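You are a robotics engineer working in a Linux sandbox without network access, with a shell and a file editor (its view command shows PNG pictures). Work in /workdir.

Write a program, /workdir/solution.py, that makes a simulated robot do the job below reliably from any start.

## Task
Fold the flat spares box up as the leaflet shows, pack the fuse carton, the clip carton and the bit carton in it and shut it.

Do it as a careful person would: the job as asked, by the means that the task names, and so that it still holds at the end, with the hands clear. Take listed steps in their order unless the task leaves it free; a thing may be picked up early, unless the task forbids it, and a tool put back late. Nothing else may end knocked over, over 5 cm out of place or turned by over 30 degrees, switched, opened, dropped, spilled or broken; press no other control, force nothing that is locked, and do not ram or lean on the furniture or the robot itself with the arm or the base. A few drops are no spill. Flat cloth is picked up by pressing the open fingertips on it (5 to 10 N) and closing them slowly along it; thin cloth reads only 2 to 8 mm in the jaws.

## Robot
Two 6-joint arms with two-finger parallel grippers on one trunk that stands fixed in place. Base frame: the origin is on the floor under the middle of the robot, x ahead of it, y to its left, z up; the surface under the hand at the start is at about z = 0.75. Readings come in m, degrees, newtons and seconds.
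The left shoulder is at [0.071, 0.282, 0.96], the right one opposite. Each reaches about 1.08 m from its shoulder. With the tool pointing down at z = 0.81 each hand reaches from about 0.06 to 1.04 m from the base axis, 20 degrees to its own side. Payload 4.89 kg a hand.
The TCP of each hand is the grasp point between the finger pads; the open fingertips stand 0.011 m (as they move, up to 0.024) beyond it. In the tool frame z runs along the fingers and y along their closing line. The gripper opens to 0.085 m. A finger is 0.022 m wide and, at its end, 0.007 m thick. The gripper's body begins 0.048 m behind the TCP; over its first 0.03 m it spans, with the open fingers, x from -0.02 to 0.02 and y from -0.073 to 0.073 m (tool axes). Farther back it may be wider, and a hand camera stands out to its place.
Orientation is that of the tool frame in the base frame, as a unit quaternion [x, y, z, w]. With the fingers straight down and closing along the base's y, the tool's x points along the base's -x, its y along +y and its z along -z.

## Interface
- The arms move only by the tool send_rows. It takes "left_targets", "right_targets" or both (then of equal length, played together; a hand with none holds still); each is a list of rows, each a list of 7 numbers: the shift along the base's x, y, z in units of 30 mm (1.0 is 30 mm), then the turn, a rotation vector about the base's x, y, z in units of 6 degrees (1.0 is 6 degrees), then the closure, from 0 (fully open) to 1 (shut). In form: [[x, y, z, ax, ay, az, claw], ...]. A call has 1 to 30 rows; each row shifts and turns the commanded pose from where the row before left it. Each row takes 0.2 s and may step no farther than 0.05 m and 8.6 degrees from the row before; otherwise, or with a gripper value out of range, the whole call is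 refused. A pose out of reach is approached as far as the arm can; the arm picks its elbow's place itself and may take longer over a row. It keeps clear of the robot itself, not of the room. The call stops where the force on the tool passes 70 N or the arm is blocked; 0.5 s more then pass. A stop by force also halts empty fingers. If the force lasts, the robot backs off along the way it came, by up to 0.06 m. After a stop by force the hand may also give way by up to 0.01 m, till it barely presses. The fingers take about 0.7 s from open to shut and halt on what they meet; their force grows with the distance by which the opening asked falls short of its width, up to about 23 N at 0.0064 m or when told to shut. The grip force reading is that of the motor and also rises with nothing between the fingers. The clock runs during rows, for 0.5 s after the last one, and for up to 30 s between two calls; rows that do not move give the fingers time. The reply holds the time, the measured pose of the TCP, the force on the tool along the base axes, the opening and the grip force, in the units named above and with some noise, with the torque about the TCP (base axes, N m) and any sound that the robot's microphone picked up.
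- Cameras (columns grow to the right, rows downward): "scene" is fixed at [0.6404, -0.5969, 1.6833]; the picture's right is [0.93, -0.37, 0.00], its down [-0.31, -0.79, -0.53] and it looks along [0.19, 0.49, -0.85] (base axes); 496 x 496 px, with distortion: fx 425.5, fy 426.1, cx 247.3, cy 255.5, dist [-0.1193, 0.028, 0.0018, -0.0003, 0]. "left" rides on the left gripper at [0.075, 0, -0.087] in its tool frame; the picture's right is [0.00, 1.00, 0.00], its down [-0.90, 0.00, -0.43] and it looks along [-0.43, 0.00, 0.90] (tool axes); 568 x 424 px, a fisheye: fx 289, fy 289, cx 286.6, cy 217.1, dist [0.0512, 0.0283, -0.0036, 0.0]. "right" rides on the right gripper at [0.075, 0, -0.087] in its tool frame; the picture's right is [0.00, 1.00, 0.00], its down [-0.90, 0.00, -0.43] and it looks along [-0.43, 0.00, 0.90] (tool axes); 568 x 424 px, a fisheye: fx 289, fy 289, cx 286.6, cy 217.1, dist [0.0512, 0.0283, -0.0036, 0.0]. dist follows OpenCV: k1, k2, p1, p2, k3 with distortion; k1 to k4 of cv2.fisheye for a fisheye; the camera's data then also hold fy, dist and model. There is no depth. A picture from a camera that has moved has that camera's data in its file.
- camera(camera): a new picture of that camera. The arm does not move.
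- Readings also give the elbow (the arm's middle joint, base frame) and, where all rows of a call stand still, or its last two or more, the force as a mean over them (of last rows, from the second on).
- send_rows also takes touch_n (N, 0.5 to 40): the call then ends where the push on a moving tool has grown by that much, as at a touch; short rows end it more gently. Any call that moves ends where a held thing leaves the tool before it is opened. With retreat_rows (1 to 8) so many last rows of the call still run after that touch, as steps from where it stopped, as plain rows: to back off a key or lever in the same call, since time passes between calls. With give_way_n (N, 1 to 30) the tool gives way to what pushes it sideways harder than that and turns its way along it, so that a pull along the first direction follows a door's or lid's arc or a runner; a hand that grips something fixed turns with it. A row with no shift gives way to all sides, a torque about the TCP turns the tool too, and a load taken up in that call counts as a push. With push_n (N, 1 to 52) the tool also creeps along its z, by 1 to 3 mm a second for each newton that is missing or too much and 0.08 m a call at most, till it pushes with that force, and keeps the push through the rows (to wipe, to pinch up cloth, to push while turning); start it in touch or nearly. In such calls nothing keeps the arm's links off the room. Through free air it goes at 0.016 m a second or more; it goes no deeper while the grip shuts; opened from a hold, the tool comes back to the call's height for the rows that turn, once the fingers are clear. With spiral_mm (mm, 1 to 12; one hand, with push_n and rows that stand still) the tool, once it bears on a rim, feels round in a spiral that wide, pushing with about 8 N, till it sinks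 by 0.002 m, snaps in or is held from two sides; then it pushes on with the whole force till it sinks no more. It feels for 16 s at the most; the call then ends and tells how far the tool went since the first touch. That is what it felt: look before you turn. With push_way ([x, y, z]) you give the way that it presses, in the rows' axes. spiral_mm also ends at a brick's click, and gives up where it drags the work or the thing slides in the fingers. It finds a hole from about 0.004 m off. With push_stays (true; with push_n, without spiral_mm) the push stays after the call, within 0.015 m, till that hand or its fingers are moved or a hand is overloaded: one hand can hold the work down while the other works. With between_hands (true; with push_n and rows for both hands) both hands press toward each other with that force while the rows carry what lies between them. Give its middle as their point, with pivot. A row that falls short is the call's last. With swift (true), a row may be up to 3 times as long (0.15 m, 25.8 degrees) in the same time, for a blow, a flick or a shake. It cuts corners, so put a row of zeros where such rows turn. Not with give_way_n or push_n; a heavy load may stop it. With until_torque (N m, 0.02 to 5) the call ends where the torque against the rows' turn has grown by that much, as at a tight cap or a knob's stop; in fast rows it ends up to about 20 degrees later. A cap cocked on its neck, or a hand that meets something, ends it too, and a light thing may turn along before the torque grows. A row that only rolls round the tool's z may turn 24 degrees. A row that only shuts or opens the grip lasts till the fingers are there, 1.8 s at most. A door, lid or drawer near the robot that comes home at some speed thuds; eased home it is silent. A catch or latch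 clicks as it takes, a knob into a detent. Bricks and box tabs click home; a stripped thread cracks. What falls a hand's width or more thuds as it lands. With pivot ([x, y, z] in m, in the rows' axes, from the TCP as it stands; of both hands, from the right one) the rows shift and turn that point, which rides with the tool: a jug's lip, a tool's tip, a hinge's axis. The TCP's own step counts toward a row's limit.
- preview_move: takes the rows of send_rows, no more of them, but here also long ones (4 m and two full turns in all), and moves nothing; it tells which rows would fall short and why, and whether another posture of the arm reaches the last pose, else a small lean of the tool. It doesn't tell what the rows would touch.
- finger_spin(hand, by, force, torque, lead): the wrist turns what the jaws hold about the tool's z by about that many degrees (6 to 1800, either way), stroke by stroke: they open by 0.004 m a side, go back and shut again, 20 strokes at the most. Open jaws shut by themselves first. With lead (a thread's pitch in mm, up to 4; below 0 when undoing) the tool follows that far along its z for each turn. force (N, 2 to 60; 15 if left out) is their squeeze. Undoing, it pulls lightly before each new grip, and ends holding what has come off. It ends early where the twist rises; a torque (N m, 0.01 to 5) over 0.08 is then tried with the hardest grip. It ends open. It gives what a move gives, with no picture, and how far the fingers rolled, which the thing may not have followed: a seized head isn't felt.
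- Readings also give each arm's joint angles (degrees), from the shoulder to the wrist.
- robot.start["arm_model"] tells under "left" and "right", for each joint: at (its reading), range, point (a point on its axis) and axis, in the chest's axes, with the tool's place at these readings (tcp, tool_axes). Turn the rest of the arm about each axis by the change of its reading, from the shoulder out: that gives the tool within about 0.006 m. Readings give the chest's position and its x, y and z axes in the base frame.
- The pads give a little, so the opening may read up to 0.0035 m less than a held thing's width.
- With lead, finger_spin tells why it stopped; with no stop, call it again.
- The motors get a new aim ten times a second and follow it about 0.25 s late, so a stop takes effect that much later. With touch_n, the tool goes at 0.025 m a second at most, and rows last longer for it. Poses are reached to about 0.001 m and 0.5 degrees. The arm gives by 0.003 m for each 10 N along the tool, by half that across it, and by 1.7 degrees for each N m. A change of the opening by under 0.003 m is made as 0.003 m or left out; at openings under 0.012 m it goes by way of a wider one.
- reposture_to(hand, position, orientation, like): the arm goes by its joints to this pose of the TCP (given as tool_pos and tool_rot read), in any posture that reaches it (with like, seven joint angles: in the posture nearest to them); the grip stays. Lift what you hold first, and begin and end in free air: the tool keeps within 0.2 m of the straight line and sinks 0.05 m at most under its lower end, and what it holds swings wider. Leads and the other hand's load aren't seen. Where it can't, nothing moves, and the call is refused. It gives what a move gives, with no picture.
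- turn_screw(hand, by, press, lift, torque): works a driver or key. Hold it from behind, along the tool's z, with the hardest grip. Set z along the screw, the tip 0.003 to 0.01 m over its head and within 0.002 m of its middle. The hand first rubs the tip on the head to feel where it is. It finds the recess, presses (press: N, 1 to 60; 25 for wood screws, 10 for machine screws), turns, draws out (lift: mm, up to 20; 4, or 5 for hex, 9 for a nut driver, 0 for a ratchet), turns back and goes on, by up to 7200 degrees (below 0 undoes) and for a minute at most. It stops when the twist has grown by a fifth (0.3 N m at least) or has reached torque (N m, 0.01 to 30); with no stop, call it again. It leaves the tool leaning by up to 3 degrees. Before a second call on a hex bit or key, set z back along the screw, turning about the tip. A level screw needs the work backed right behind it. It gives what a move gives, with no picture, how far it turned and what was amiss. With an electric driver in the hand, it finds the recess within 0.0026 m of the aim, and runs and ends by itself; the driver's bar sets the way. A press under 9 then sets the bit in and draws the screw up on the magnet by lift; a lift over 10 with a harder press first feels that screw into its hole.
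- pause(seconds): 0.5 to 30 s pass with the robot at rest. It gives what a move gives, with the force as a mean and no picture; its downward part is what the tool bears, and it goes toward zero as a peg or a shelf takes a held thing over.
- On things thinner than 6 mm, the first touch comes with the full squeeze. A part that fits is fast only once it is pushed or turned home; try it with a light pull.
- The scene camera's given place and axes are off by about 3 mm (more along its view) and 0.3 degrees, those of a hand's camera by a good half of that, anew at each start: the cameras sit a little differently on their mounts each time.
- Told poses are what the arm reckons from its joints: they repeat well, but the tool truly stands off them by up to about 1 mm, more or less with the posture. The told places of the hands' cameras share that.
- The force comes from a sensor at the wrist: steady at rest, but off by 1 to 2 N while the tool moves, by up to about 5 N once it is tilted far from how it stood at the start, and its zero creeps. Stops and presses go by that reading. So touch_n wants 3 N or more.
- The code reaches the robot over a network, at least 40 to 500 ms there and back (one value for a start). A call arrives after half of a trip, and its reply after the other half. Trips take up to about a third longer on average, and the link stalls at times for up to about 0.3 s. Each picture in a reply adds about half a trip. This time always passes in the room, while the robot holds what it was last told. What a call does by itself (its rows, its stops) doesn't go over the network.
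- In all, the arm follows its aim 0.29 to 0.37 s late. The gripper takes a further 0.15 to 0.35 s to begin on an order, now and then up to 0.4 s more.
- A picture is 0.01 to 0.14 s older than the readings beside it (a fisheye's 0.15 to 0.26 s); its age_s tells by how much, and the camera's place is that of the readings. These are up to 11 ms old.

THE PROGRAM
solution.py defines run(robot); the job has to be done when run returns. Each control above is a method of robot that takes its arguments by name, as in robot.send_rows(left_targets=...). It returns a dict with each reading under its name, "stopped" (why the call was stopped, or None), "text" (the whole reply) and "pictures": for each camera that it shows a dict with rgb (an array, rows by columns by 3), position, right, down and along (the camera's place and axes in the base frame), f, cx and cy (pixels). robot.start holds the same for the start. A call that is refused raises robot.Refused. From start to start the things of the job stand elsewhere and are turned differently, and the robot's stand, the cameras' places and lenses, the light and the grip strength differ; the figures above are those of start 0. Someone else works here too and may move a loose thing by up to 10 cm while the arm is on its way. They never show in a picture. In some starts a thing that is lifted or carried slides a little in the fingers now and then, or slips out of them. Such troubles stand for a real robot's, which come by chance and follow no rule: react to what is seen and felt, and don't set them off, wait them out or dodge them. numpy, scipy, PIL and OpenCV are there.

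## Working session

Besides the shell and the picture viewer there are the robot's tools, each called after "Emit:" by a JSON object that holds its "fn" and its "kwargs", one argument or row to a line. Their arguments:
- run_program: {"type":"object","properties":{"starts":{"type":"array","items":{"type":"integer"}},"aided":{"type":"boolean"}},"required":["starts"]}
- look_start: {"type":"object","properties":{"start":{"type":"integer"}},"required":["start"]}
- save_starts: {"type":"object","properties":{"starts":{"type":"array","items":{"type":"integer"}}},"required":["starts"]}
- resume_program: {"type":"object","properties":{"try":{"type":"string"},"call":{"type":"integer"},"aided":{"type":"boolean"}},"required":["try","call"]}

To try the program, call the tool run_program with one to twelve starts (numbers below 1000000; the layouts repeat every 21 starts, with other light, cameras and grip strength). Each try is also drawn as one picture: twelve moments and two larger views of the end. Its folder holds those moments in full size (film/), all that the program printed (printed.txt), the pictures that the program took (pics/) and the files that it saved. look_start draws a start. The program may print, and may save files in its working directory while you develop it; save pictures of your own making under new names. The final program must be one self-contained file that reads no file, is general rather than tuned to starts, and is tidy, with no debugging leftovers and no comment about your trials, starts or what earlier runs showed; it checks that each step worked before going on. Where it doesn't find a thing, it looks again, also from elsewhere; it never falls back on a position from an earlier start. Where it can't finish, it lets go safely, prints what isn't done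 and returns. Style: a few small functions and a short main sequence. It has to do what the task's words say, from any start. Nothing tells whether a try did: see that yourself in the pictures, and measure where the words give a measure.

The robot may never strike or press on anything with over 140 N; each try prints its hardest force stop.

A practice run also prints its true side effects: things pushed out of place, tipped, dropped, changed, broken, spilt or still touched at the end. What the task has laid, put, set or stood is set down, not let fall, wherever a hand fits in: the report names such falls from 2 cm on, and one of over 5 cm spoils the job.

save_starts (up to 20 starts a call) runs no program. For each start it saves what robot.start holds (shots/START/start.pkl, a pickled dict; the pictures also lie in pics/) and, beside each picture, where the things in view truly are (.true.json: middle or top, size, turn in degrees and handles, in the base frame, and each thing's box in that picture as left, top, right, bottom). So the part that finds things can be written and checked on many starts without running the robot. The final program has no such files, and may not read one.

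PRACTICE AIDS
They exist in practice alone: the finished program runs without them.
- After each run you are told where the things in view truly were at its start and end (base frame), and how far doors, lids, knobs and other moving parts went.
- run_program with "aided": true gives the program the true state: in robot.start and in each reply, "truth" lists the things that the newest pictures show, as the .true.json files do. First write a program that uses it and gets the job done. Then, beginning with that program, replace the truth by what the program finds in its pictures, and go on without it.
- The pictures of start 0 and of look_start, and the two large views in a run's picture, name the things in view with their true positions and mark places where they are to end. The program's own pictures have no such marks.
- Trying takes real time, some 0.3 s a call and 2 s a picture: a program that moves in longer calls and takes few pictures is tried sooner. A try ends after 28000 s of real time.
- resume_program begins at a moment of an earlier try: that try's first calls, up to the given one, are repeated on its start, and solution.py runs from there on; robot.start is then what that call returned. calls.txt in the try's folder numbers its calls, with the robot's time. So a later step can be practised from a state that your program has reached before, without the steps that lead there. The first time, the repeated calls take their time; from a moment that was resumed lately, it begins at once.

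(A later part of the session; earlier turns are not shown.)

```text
truly, parts that move: flat spares box right side turns from 90 (shut) to 0 (open) degrees: 0 at the start, 0 to 157.7 on the way, 90.2 at the end; flat spares box right back ear turns from 90 (shut) to 0 (open) degrees: 0 at the start, -68.2 to 160.8 on the way, 90.5 at the end; flat spares box right front ear turns from 90 (shut) to 0 (open) degrees: -0 at the start, -68.2 to 143.5 on the way, 89.6 at the end; flat spares box right lid wing turns from 90 (shut) to 0 (open) degrees: 0 at the start, 0 to 164.9 on the way, 97.1 at the end; flat spares box back wall turns from 90 (shut) to 0 (open) degrees: 0 at the start, -1.2 to 90.6 on the way, 87.5 at the end; flat spares box front wall turns from 90 (shut) to 0 (open) degrees: -0 at the start, -1.4 to 90.6 on the way, 89.5 at the end; flat spares box lid turns from 90 (shut) to 0 (open) degrees: -0 at the start, -1.5 to 92.9 on the way, 92.9 at the end; flat spares box wall top turns from 90 (shut) to 0 (open) degrees: 0 at the start, -0.1 to 97.7 on the way, 82.4 at the end
feel: true-seen 3.7 true-felt 1.2
seen err mean [1.7 1.  0.4] max [2.7 1.6 1.2]
237 shut    box(1,-1,0,h179,t0) L=90 R=90 lf=90 rf=90 lb=90 rb=90 T=82 lid=93 lw=96 rw=97 fl=87

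start 26: the program ran to its end; ended at 541 s after 235 calls; force stops 0; side effects: none; picture: runs/050_start26/film.png
truly, at the start (base frame, m): flat spares box middle [0.839, -0.285, 0.751], turned 16.0 degrees; fuse carton middle [0.757, 0.316, 0.769], turned 172.0 degrees; flat spares box inside top [0.838, -0.283, 0.753], turned 16.0 degrees; clip carton middle [0.752, 0.234, 0.769], turned 176.0 degrees; bit carton middle [0.747, 0.152, 0.768], turned -180.0 degrees; flat spares box left back ear middle [0.702, -0.208, 0.751], turned to 0.0 degrees (shut 90.0, open 0.0); flat spares box left side middle [0.732, -0.315, 0.751], turned to 0.0 degrees (shut 90.0, open 0.0); spares board middle [0.752, 0.234, 0.754], turned 176.0 degrees; flat spares box left lid wing middle [0.682, -0.099, 0.751], turned to 0.0 degrees (shut 90.0, open 0.0); flat spares box left front ear middle [0.762, -0.423, 0.751], turned to -0.0 degrees (shut 90.0, open 0.0); flat spares box back wall middle [0.809, -0.177, 0.751], turned to -0.0 degrees (shut 90.0, open 0.0); flat spares box lid middle [0.78, -0.075, 0.751], turned to -0.0 degrees (shut 90.0, open 0.0); flat spares box lid flap middle [0.753, 0.022, 0.751], turned to 0.0 degrees (shut 90.0, open 0.0); flat spares box front wall middle [0.869, -0.392, 0.751], turned to -0.0 degrees (shut 90.0, open 0.0); steel parts dish middle [0.78, 0.54, 0.762], turned -90.0 degrees; flat spares box wall top middle [0.876, -0.419, 0.751], turned to -0.0 degrees (shut 90.0, open 0.0)
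truly, at the end (base frame, m): flat spares box right lid wing middle [0.711, 0.004, 0.781], turned to 94.8 degrees (shut 90.0, open 0.0); flat spares box left lid wing middle [0.68, -0.153, 0.781], turned to 96.6 degrees (shut 90.0, open 0.0); flat spares box left side middle [0.682, -0.16, 0.776], turned to 89.9 degrees (shut 90.0, open 0.0); flat spares box right side middle [0.716, 0.009, 0.776], turned to 90.1 degrees (shut 90.0, open 0.0); flat spares box lid middle [0.692, -0.074, 0.8], turned to 92.8 degrees (shut 90.0, open 0.0); flat spares box wall top middle [0.781, -0.092, 0.801], turned to 81.6 degrees (shut 90.0, open 0.0); flat spares box inner wall middle [0.777, -0.091, 0.777], turned to 97.4 degrees (shut 90.0, open 0.0); flat spares box front wall middle [0.784, -0.092, 0.776], turned to 89.5 degrees (shut 90.0, open 0.0); flat spares box back wall middle [0.613, -0.059, 0.776], turned to 87.4 degrees (shut 90.0, open 0.0); spares board middle [0.752, 0.234, 0.754], turned 176.0 degrees
truly, parts that move: flat spares box left back ear turns from 90 (shut) to 0 (open) degrees: 0 at the start, -65.4 to 158.2 on the way, 89.4 at the end; flat spares box left side turns from 90 (shut) to 0 (open) degrees: 0 at the start, 0 to 156.9 on the way, 89.9 at the end; flat spares box left lid wing turns from 90 (shut) to 0 (open) degrees: 0 at the start, 0 to 164.9 on the way, 96.6 at the end; flat spares box left front ear turns from 90 (shut) to 0 (open) degrees: -0 at the start, -65.4 to 148.1 on the way, 89.6 at the end; flat spares box back wall turns from 90 (shut) to 0 (open) degrees: -0 at the start, -1.5 to 90.5 on the way, 87.4 at the end; flat spares box lid turns from 90 (shut) to 0 (open) degrees: -0 at the start, -1.4 to 92.8 on the way, 92.8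 at the end; flat spares box lid flap turns from 90 (shut) to 0 (open) degrees: 0 at the start, 0 to 105.9 on the way, 86.9 at the end; flat spares box front wall turns from 90 (shut) to 0 (open) degrees: -0 at the start, -1.3 to 90.5 on the way, 89.5 at the end
feel: true-seen 2.3 true-felt 2.3
seen err mean [0.9 0.6 0.3] max [1.4 1.3 0.6]
235 shut    box(1,-1,0,h-180,t0) L=90 R=90 lf=90 rf=90 lb=89 rb=89 T=82 lid=93 lw=97 rw=95 fl=87

start 27: the program ran to its end; ended at 800 s after 311 calls; force stops 0; side effects: none; picture: runs/050_start27/film.png
truly, at the start (base frame, m): flat spares box middle [0.76, -0.192, 0.751], turned 27.0 degrees; fuse carton middle [0.78, 0.204, 0.769], turned -4.0 degrees; flat spares box inside top [0.759, -0.191, 0.753], turned 27.0 degrees; clip carton middle [0.78, 0.286, 0.769], turned 0.0 degrees; bit carton middle [0.779, 0.368, 0.768], turned 4.0 degrees; flat spares box left side middle [0.661, -0.243, 0.751], turned to 0.0 degrees (shut 90.0, open 0.0); flat spares box left front ear middle [0.713, -0.343, 0.751], turned to -0.0 degrees (shut 90.0, open 0.0); flat spares box front wall middle [0.811, -0.291, 0.751], turned to -0.0 degrees (shut 90.0, open 0.0); flat spares box left back ear middle [0.611, -0.144, 0.751], turned to 0.0 degrees (shut 90.0, open 0.0); flat spares box wall top middle [0.824, -0.316, 0.751], turned to -0.0 degrees (shut 90.0, open 0.0); flat spares box back wall middle [0.709, -0.093, 0.751], turned to -0.0 degrees (shut 90.0, open 0.0); flat spares box inner wall middle [0.836, -0.34, 0.751], turned to 0.0 degrees (shut 90.0, open 0.0); flat spares box right side middle [0.859, -0.141, 0.751], turned to 0.0 degrees (shut 90.0, open 0.0); flat spares box right front ear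 middle [0.91, -0.241, 0.751], turned to -0.0 degrees (shut 90.0, open 0.0); spares board middle [0.78, 0.286, 0.754], turned 0.0 degrees; flat spares box left lid wing middle [0.57, -0.042, 0.751], turned to 0.0 degrees (shut 90.0, open 0.0)
truly, at the end (base frame, m): flat spares box middle [0.687, -0.073, 0.751], turned 79.0 degrees; fuse carton middle [0.706, -0.114, 0.763], turned -102.0 degrees; flat spares box inside top [0.686, -0.073, 0.753], turned 79.0 degrees; clip carton middle [0.657, -0.076, 0.763], turned -83.0 degrees; bit carton middle [0.713, -0.041, 0.762], turned -101.0 degrees; flat spares box lid flap middle [0.578, -0.051, 0.947], turned to 18.5 degrees (shut 90.0, open 0.0); flat spares box right lid wing middle [0.597, 0.026, 0.849], turned to 97.8 degrees (shut 90.0, open 0.0); flat spares box left lid wing middle [0.566, -0.13, 0.849], turned to 97.0 degrees (shut 90.0, open 0.0); flat spares box lid middle [0.563, -0.049, 0.847], turned to 78.1 degrees (shut 90.0, open 0.0); flat spares box right side middle [0.704, 0.012, 0.776], turned to 88.7 degrees (shut 90.0, open 0.0); flat spares box left side middle [0.67, -0.159, 0.776], turned to 88.7 degrees (shut 90.0, open 0.0); flat spares box right back ear middle [0.624, 0.001, 0.777], turned to 103.7 degrees (shut 90.0, open 0.0); flat spares box wall top middle [0.769, -0.09, 0.801], turned to 82.3 degrees (shut 90.0, open 0.0); flat spares box left back ear middle [0.6, -0.117, 0.777], turned to 103.7 degrees (shut 90.0, open 0.0); flat spares box inner wall middle [0.765, -0.089, 0.777], turned to 96.8 degrees (shut 90.0, open 0.0); flat spares box front wall middle [0.772, -0.09, 0.776], turned to 89.5 degrees (shut 90.0, open 0.0)
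truly, parts that move: flat spares box left side turns from 90 (shut) to 0 (open) degrees: 0 at the start, 0 to 150.4 on the way, 88.7 at the end; flat spares box left front ear turns from 90 (shut) to 0 (open) degrees: -0 at the start, -42.5 to 152.5 on the way, 89.9 at the end; flat spares box front wall turns from 90 (shut) to 0 (open) degrees: -0 at the start, -1.4 to 90.7 on the way, 89.5 at the end; flat spares box left back ear turns from 90 (shut) to 0 (open) degrees: 0 at the start, -42.4 to 172 on the way, 103.7 at the end; flat spares box wall top turns from 90 (shut) to 0 (open) degrees: -0 at the start, -0.1 to 97.5 on the way, 82.3 at the end; flat spares box back wall turns from 90 (shut) to 0 (open) degrees: -0 at the start, -7.1 to 35.4 on the way, 35.2 at the end; flat spares box inner wall turns from 90 (shut) to 0 (open) degrees: 0 at the start, 0 to 106.9 on the way, 96.8 at the end; flat spares box right side turns from 90 (shut) to 0 (open) degrees: 0 at the start, 0 to 158.3 on the way, 88.7 at the end
Trying to fold the right ears: an ear has not stayed in.
feel: true-seen -2.7 true-felt 1.8
Trying to shut the lid: the lid has not stayed shut.
Trying to shut the lid: the lid has not stayed shut.
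Trying to shut the lid: the lid has not stayed shut.
Trying to shut the lid: the lid has not stayed shut.
NOT DONE shut the lid
seen err mean [1.7 2.  0.4] max [5.  3.4 1.6]
311 shut    box(1,-1,0,h-180,t0) L=89 R=89 lf=90 rf=90 lb=104 rb=104 T=82 lid=78 lw=97 rw=98 fl=18

start 23: the program ran to its end; ended at 545 s after 236 calls; force stops 0; side effects: none; picture: runs/050_start23/film.png
truly, at the start (base frame, m): flat spares box middle [0.739, -0.137, 0.751], turned -1.0 degrees; fuse carton middle [0.627, 0.305, 0.769], turned -98.0 degrees; flat spares box inside top [0.739, -0.135, 0.753], turned -1.0 degrees; clip carton middle [0.709, 0.298, 0.769], turned -94.0 degrees; bit carton middle [0.79, 0.292, 0.768], turned -90.0 degrees; flat spares box left side middle [0.628, -0.134, 0.751], turned to 0.0 degrees (shut 90.0, open 0.0); flat spares box left front ear middle [0.626, -0.247, 0.751], turned to -0.0 degrees (shut 90.0, open 0.0); flat spares box left back ear middle [0.631, -0.024, 0.751], turned to 0.0 degrees (shut 90.0, open 0.0); spares board middle [0.709, 0.298, 0.754], turned -94.0 degrees; flat spares box left lid wing middle [0.643, 0.086, 0.751], turned to 0.0 degrees (shut 90.0, open 0.0); flat spares box lid flap middle [0.746, 0.182, 0.751], turned to 0.0 degrees (shut 90.0, open 0.0); flat spares box front wall middle [0.737, -0.248, 0.751], turned to -0.0 degrees (shut 90.0, open 0.0); flat spares box back wall middle [0.742, -0.026, 0.751], turned to -0.0 degrees (shut 90.0, open 0.0); flat spares box wall top middle [0.736, -0.276, 0.751], turned to -0.0 degrees (shut 90.0, open 0.0); flat spares box inner wall middle [0.735, -0.303, 0.751], turned to -0.0 degrees (shut 90.0, open 0.0); flat spares box lid middle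 [0.744, 0.08, 0.751], turned to 0.0 degrees (shut 90.0, open 0.0)
truly, at the end (base frame, m): flat spares box right lid wing middle [0.693, 0.004, 0.782], turned to 95.5 degrees (shut 90.0, open 0.0); flat spares box left lid wing middle [0.664, -0.153, 0.782], turned to 97.1 degrees (shut 90.0, open 0.0); flat spares box right side middle [0.698, 0.009, 0.776], turned to 90.3 degrees (shut 90.0, open 0.0); flat spares box left side middle [0.666, -0.161, 0.776], turned to 89.9 degrees (shut 90.0, open 0.0); flat spares box lid middle [0.675, -0.075, 0.801], turned to 92.3 degrees (shut 90.0, open 0.0); flat spares box wall top middle [0.764, -0.091, 0.801], turned to 81.6 degrees (shut 90.0, open 0.0); flat spares box inner wall middle [0.761, -0.09, 0.777], turned to 97.5 degrees (shut 90.0, open 0.0); flat spares box front wall middle [0.768, -0.092, 0.776], turned to 89.5 degrees (shut 90.0, open 0.0); flat spares box back wall middle [0.596, -0.06, 0.776], turned to 87.4 degrees (shut 90.0, open 0.0); spares board middle [0.709, 0.298, 0.754], turned -94.0 degrees; big cross-head screwdriver middle [0.795, -0.475, 0.76], turned -72.0 degrees; mains tester screwdriver middle [0.864, -0.469, 0.756], turned -61.0 degrees; tester flag label middle [0.855, -0.495, 0.754], turned to 4.0 degrees (shut 0.0, open 170.0); toolbox latch middle [0.941, -0.489, 0.81], turned to 160.0 degrees (shut 0.0, open 160.0); left tray link middle [1.058, -0.357, 0.851], turned to 120.0 degrees (shut 0.0, open 120.0)
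truly, parts that move: flat spares box left side turns from 90 (shut) to 0 (open) degrees: 0 at the start, 0 to 156 on the way, 89.9 at the end; flat spares box left front ear turns from 90 (shut) to 0 (open) degrees: -0 at the start, -62.5 to 147.6 on the way, 89.6 at the end; flat spares box left back ear turns from 90 (shut) to 0 (open) degrees: 0 at the start, -62.4 to 159.8 on the way, 89.6 at the end; flat spares box left lid wing turns from 90 (shut) to 0 (open) degrees: 0 at the start, 0 to 165.3 on the way, 97.1 at the end; flat spares box lid flap turns from 90 (shut) to 0 (open) degrees: 0 at the start, 0 to 102.2 on the way, 87.3 at the end; flat spares box front wall turns from 90 (shut) to 0 (open) degrees: -0 at the start, -1.4 to 90.5 on the way, 89.5 at the end; flat spares box back wall turns from 90 (shut) to 0 (open) degrees: -0 at the start, -1.5 to 90.5 on the way, 87.4 at the end; flat spares box wall top turns from 90 (shut) to 0 (open) degrees: -0 at the start, -0.1 to 97.7 on the way, 81.6 at the end
feel: true-seen 3.5 true-felt 2.7
seen err mean [2.2 0.5 0.3] max [2.7 1.7 0.7]
236 shut    box(2,1,0,h180,t0) L=90 R=90 lf=90 rf=90 lb=90 rb=90 T=82 lid=92 lw=97 rw=96 fl=87

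start 29: the program ran to its end; ended at 654 s after 269 calls; force stops 0; side effects: none; picture: runs/050_start29/film.png
truly, at the start (base frame, m): flat spares box middle [0.732, -0.191, 0.751], turned -8.0 degrees; fuse carton middle [0.582, 0.278, 0.769], turned -110.0 degrees; flat spares box inside top [0.733, -0.189, 0.753], turned -8.0 degrees; clip carton middle [0.661, 0.255, 0.769], turned -106.0 degrees; bit carton middle [0.74, 0.232, 0.768], turned -102.0 degrees; flat spares box left front ear middle [0.606, -0.286, 0.751], turned to -0.0 degrees (shut 90.0, open 0.0); flat spares box left side middle [0.622, -0.175, 0.751], turned to 0.0 degrees (shut 90.0, open 0.0); flat spares box front wall middle [0.716, -0.301, 0.751], turned to -0.0 degrees (shut 90.0, open 0.0); flat spares box wall top middle [0.712, -0.328, 0.751], turned to -0.0 degrees (shut 90.0, open 0.0); flat spares box inner wall middle [0.708, -0.356, 0.751], turned to -0.0 degrees (shut 90.0, open 0.0); flat spares box left back ear middle [0.639, -0.065, 0.751], turned to 0.0 degrees (shut 90.0, open 0.0); flat spares box right front ear middle [0.826, -0.318, 0.751], turned to -0.0 degrees (shut 90.0, open 0.0); flat spares box back wall middle [0.748, -0.081, 0.751], turned to -0.0 degrees (shut 90.0, open 0.0); flat spares box right side middle [0.842, -0.207, 0.751], turned to 0.0 degrees (shut 90.0, open 0.0); spares board middle [0.661, 0.255, 0.754], turned -106.0 degrees; flat spares box right back ear middle [0.858, -0.097, 0.751], turned to 0.0 degrees (shut 90.0, open 0.0)
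truly, at the end (base frame, m): flat spares box right lid wing middle [0.69, 0.003, 0.78], turned to 97.3 degrees (shut 90.0, open 0.0); flat spares box left lid wing middle [0.663, -0.154, 0.78], turned to 96.6 degrees (shut 90.0, open 0.0); flat spares box right side middle [0.696, 0.009, 0.776], turned to 90.0 degrees (shut 90.0, open 0.0); flat spares box left side middle [0.666, -0.161, 0.776], turned to 90.2 degrees (shut 90.0, open 0.0); flat spares box lid middle [0.674, -0.075, 0.799], turned to 93.6 degrees (shut 90.0, open 0.0); flat spares box wall top middle [0.763, -0.09, 0.801], turned to 82.0 degrees (shut 90.0, open 0.0); flat spares box inner wall middle [0.759, -0.09, 0.777], turned to 97.0 degrees (shut 90.0, open 0.0); flat spares box front wall middle [0.766, -0.091, 0.776], turned to 89.5 degrees (shut 90.0, open 0.0); flat spares box back wall middle [0.595, -0.061, 0.776], turned to 87.6 degrees (shut 90.0, open 0.0); spares board middle [0.661, 0.255, 0.754], turned -106.0 degrees; big cross-head screwdriver middle [0.795, -0.525, 0.76], turned -72.0 degrees; mains tester screwdriver middle [0.864, -0.519, 0.756], turned -61.0 degrees
truly, parts that move: flat spares box left front ear turns from 90 (shut) to 0 (open) degrees: -0 at the start, -68.9 to 145.9 on the way, 89.6 at the end; flat spares box left side turns from 90 (shut) to 0 (open) degrees: 0 at the start, 0 to 157.9 on the way, 90.2 at the end; flat spares box front wall turns from 90 (shut) to 0 (open) degrees: -0 at the start, -1.3 to 90.5 on the way, 89.5 at the end; flat spares box wall top turns from 90 (shut) to 0 (open) degrees: -0 at the start, -0 to 97.6 on the way, 82 at the end; flat spares box inner wall turns from 90 (shut) to 0 (open) degrees: -0 at the start, -0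 to 109.7 on the way, 97 at the end; flat spares box left back ear turns from 90 (shut) to 0 (open) degrees: 0 at the start, -68.9 to 158.9 on the way, 90.3 at the end; flat spares box right front ear turns from 90 (shut) to 0 (open) degrees: -0 at the start, -69.9 to 146.4 on the way, 89.6 at the end; flat spares box back wall turns from 90 (shut) to 0 (open) degrees: -0 at the start, -0.9 to 90.5 on the way, 87.6 at the end
feel: true-seen 3.6 true-felt 2.1
Trying to pack the fuse carton: the fuse carton is not in the fingers.
Trying to pack the clip carton: the clip carton is not in the fingers.
seen err mean [0.6 0.5 0.3] max [1.7 1.1 0.7]
269 shut    box(0,1,0,h180,t0) L=90 R=90 lf=90 rf=90 lb=90 rb=90 T=82 lid=94 lw=97 rw=97 fl=86

start 32: the program ran to its end; ended at 561 s after 235 calls; force stops 0; side effects: none; picture: runs/050_start32/film.png
truly, at the start (base frame, m): flat spares box middle [0.781, -0.181, 0.751], turned -11.0 degrees; fuse carton middle [0.783, 0.231, 0.769], turned -66.0 degrees; flat spares box inside top [0.782, -0.179, 0.753], turned -11.0 degrees; clip carton middle [0.856, 0.27, 0.769], turned -62.0 degrees; bit carton middle [0.928, 0.308, 0.768], turned -58.0 degrees; flat spares box left front ear middle [0.651, -0.27, 0.751], turned to -0.0 degrees (shut 90.0, open 0.0); flat spares box left side middle [0.672, -0.16, 0.751], turned to 0.0 degrees (shut 90.0, open 0.0); flat spares box wall top middle [0.755, -0.317, 0.751], turned to -0.0 degrees (shut 90.0, open 0.0); flat spares box front wall middle [0.76, -0.29, 0.751], turned to -0.0 degrees (shut 90.0, open 0.0); flat spares box inner wall middle [0.75, -0.344, 0.751], turned to -0.0 degrees (shut 90.0, open 0.0); flat spares box left back ear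 middle [0.693, -0.051, 0.751], turned to 0.0 degrees (shut 90.0, open 0.0); flat spares box right front ear middle [0.869, -0.312, 0.751], turned to -0.0 degrees (shut 90.0, open 0.0); flat spares box back wall middle [0.802, -0.071, 0.751], turned to -0.0 degrees (shut 90.0, open 0.0)
truly, at the end (base frame, m): flat spares box right lid wing middle [0.759, 0.004, 0.781], turned to 94.3 degrees (shut 90.0, open 0.0); flat spares box left lid wing middle [0.73, -0.154, 0.781], turned to 95.4 degrees (shut 90.0, open 0.0); flat spares box right side middle [0.764, 0.009, 0.776], turned to 90.0 degrees (shut 90.0, open 0.0); flat spares box left side middle [0.732, -0.161, 0.776], turned to 89.8 degrees (shut 90.0, open 0.0); flat spares box lid middle [0.741, -0.074, 0.8], turned to 92.8 degrees (shut 90.0, open 0.0); flat spares box wall top middle [0.83, -0.091, 0.801], turned to 81.4 degrees (shut 90.0, open 0.0); flat spares box lid flap middle [0.822, -0.09, 0.78], turned to 86.9 degrees (shut 90.0, open 0.0); flat spares box inner wall middle [0.827, -0.09, 0.777], turned to 97.7 degrees (shut 90.0, open 0.0); flat spares box front wall middle [0.834, -0.092, 0.776], turned to 89.5 degrees (shut 90.0, open 0.0); flat spares box back wall middle [0.662, -0.06, 0.776], turned to 87.4 degrees (shut 90.0, open 0.0); spares board middle [0.856, 0.27, 0.754], turned -62.0 degrees; big cross-head screwdriver middle [0.945, -0.525, 0.76], turned -72.0 degrees
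truly, parts that move: flat spares box left front ear turns from 90 (shut) to 0 (open) degrees: -0 at the start, -60.7 to 148.2 on the way, 89.6 at the end; flat spares box left side turns from 90 (shut) to 0 (open) degrees: 0 at the start, 0 to 155.4 on the way, 89.8 at the end; flat spares box wall top turns from 90 (shut) to 0 (open) degrees: -0 at the start, -0.1 to 97.3 on the way, 81.4 at the end; flat spares box front wall turns from 90 (shut) to 0 (open) degrees: -0 at the start, -1.3 to 90.5 on the way, 89.5 at the end; flat spares box inner wall turns from 90 (shut) to 0 (open) degrees: -0 at the start, -0 to 107.2 on the way, 97.7 at the end; flat spares box left back ear turns from 90 (shut) to 0 (open) degrees: 0 at the start, -60.6 to 158.7 on the way, 89.4 at the end; flat spares box right front ear turns from 90 (shut) to 0 (open) degrees: -0 at the start, -65.1 to 146.1 on the way, 89.6 at the end; flat spares box back wall turns from 90 (shut) to 0 (open) degrees: -0 at the start, -1.6 to 90.5 on the way, 87.4 at the end
feel: true-seen 1.4 true-felt 2.0
seen err mean [0.7 0.6 0.3] max [1.7 1.5 0.8]
235 shut    box(0,0,0,h180,t0) L=90 R=90 lf=90 rf=90 lb=89 rb=89 T=81 lid=93 lw=95 rw=94 fl=87

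start 33: the program ran to its end; ended at 585 s after 236 calls; force stops 0; side effects: none; picture: runs/050_start33/film.png
truly, at the start (base frame, m): flat spares box middle [0.714, -0.246, 0.751], turned 3.0 degrees; fuse carton middle [0.679, 0.201, 0.769], turned -111.0 degrees; flat spares box inside top [0.714, -0.245, 0.753], turned 3.0 degrees; clip carton middle [0.758, 0.177, 0.769], turned -107.0 degrees; bit carton middle [0.836, 0.153, 0.768], turned -103.0 degrees; flat spares box left side middle [0.603, -0.252, 0.751], turned to 0.0 degrees (shut 90.0, open 0.0); flat spares box left front ear middle [0.609, -0.364, 0.751], turned to -0.0 degrees (shut 90.0, open 0.0); flat spares box front wall middle [0.72, -0.358, 0.751], turned to -0.0 degrees (shut 90.0, open 0.0); flat spares box wall top middle [0.721, -0.385, 0.751], turned to -0.0 degrees (shut 90.0, open 0.0); flat spares box left back ear middle [0.599, -0.141, 0.751], turned to 0.0 degrees (shut 90.0, open 0.0); flat spares box inner wall middle [0.722, -0.413, 0.751], turned to -0.0 degrees (shut 90.0, open 0.0); flat spares box back wall middle [0.709, -0.135, 0.751], turned to -0.0 degrees (shut 90.0, open 0.0); flat spares box right side middle [0.826, -0.241, 0.751], turned to 0.0 degrees (shut 90.0, open 0.0); flat spares box right front ear middle [0.831, -0.354, 0.751], turned to -0.0 degrees (shut 90.0, open 0.0); spares board middle [0.758, 0.177, 0.754], turned -107.0 degrees; flat spares box lid flap middle [0.7, 0.072, 0.751], turned to 0.0 degrees (shut 90.0, open 0.0)
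truly, at the end (base frame, m): flat spares box left lid wing middle [0.664, -0.153, 0.783], turned to 98.0 degrees (shut 90.0, open 0.0); flat spares box right lid wing middle [0.692, 0.005, 0.783], turned to 93.7 degrees (shut 90.0, open 0.0); flat spares box left side middle [0.666, -0.161, 0.776], turned to 89.9 degrees (shut 90.0, open 0.0); flat spares box right side middle [0.697, 0.01, 0.776], turned to 90.0 degrees (shut 90.0, open 0.0); flat spares box lid middle [0.674, -0.074, 0.802], turned to 91.7 degrees (shut 90.0, open 0.0); flat spares box wall top middle [0.764, -0.09, 0.801], turned to 81.7 degrees (shut 90.0, open 0.0); flat spares box lid flap middle [0.755, -0.089, 0.783], turned to 87.8 degrees (shut 90.0, open 0.0); flat spares box inner wall middle [0.76, -0.09, 0.777], turned to 97.4 degrees (shut 90.0, open 0.0); flat spares box front wall middle [0.767, -0.091, 0.776], turned to 89.5 degrees (shut 90.0, open 0.0); flat spares box back wall middle [0.595, -0.06, 0.776], turned to 87.4 degrees (shut 90.0, open 0.0); spares board middle [0.758, 0.177, 0.754], turned -107.0 degrees
truly, parts that move: flat spares box left side turns from 90 (shut) to 0 (open) degrees: 0 at the start, 0 to 157.2 on the way, 89.9 at the end; flat spares box left front ear turns from 90 (shut) to 0 (open) degrees: -0 at the start, -66.6 to 146.8 on the way, 89.6 at the end; flat spares box front wall turns from 90 (shut) to 0 (open) degrees: -0 at the start, -1.3 to 90.5 on the way, 89.5 at the end; flat spares box wall top turns from 90 (shut) to 0 (open) degrees: -0 at the start, -0.1 to 97.3 on the way, 81.7 at the end; flat spares box left back ear turns from 90 (shut) to 0 (open) degrees: 0 at the start, -66.5 to 158 on the way, 89.4 at the end; flat spares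 box inner wall turns from 90 (shut) to 0 (open) degrees: -0 at the start, -0 to 109.5 on the way, 97.4 at the end; flat spares box back wall turns from 90 (shut) to 0 (open) degrees: -0 at the start, -1.5 to 90.5 on the way, 87.4 at the end; flat spares box right side turns from 90 (shut) to 0 (open) degrees: 0 at the start, 0 to 157.7 on the way, 90 at the end
feel: true-seen 2.3 true-felt 1.3
seen err mean [2.7 1.4 0.3] max [4.6 2.8 0.6]
236 shut    box(3,-1,0,h-180,t0) L=90 R=90 lf=90 rf=90 lb=89 rb=90 T=82 lid=92 lw=98 rw=94 fl=88

start 40: the program ran to its end; ended at 555 s after 246 calls; force stops 0; side effects: none; picture: runs/050_start40/film.png
truly, at the start (base frame, m): flat spares box middle [0.765, -0.051, 0.751], turned 143.0 degrees; fuse carton middle [0.682, 0.278, 0.769], turned -123.0 degrees; flat spares box inside top [0.764, -0.053, 0.753], turned 143.0 degrees; clip carton middle [0.754, 0.239, 0.769], turned -119.0 degrees; bit carton middle [0.826, 0.2, 0.768], turned -115.0 degrees; flat spares box right lid wing middle [0.552, -0.168, 0.751], turned to 0.0 degrees (shut 90.0, open 0.0); flat spares box right back ear middle [0.61, -0.074, 0.751], turned to 0.0 degrees (shut 90.0, open 0.0); flat spares box lid middle [0.635, -0.226, 0.751], turned to -0.0 degrees (shut 90.0, open 0.0); flat spares box back wall middle [0.699, -0.141, 0.751], turned to -0.0 degrees (shut 90.0, open 0.0); flat spares box right side middle [0.676, 0.015, 0.751], turned to 0.0 degrees (shut 90.0, open 0.0); flat spares box lid flap middle [0.575, -0.307, 0.751], turned to 0.0 degrees (shut 90.0, open 0.0); spares board middle [0.754, 0.239, 0.754], turned -119.0 degrees; flat spares box left lid wing middle [0.715, -0.288, 0.751], turned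 to 0.0 degrees (shut 90.0, open 0.0); steel parts dish middle [0.78, 0.54, 0.762], turned -90.0 degrees; flat spares box left back ear middle [0.788, -0.206, 0.751], turned to 0.0 degrees (shut 90.0, open 0.0); flat spares box right front ear middle [0.743, 0.105, 0.751], turned to -0.0 degrees (shut 90.0, open 0.0)
truly, at the end (base frame, m): flat spares box left lid wing middle [0.681, -0.153, 0.782], turned to 96.3 degrees (shut 90.0, open 0.0); flat spares box right lid wing middle [0.711, 0.005, 0.782], turned to 93.2 degrees (shut 90.0, open 0.0); flat spares box left side middle [0.683, -0.161, 0.776], turned to 89.5 degrees (shut 90.0, open 0.0); flat spares box right side middle [0.716, 0.009, 0.776], turned to 89.9 degrees (shut 90.0, open 0.0); flat spares box lid middle [0.693, -0.074, 0.801], turned to 92.3 degrees (shut 90.0, open 0.0); flat spares box wall top middle [0.782, -0.091, 0.801], turned to 82.0 degrees (shut 90.0, open 0.0); flat spares box inner wall middle [0.778, -0.091, 0.777], turned to 97.1 degrees (shut 90.0, open 0.0); flat spares box front wall middle [0.785, -0.092, 0.776], turned to 89.5 degrees (shut 90.0, open 0.0); flat spares box back wall middle [0.613, -0.059, 0.776], turned to 87.4 degrees (shut 90.0, open 0.0); spares board middle [0.754, 0.239, 0.754], turned -119.0 degrees
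truly, parts that move: flat spares box right lid wing turns from 90 (shut) to 0 (open) degrees: 0 at the start, 0 to 159.1 on the way, 93.2 at the end; flat spares box right back ear turns from 90 (shut) to 0 (open) degrees: 0 at the start, -69.7 to 156.3 on the way, 89.4 at the end; flat spares box lid turns from 90 (shut) to 0 (open) degrees: -0 at the start, -1.5 to 92.3 on the way, 92.3 at the end; flat spares box back wall turns from 90 (shut) to 0 (open) degrees: -0 at the start, -1.4 to 90.5 on the way, 87.4 at the end; flat spares box right side turns from 90 (shut) to 0 (open) degrees: 0 at the start, 0 to 158.2 on the way, 89.9 at the end; flat spares box lid flap turns from 90 (shut) to 0 (open) degrees: 0 at the start, 0 to 105.5 on the way, 87.3 at the end; flat spares box left lid wing turns from 90 (shut) to 0 (open) degrees: 0 at the start, 0 to 164.1 on the way, 96.3 at the end; flat spares box left back ear turns from 90 (shut) to 0 (open) degrees: 0 at the start, -30 to 155 on the way, 89.4 at the end
feel: true-seen 0.7 true-felt 2.3
seen err mean [1.1 1.5 0.3] max [2.  2.7 0.6]
246 shut    box(1,-1,0,h180,t0) L=90 R=90 lf=90 rf=90 lb=89 rb=89 T=82 I=97 lid=92 lw=96 rw=93 fl=87
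```

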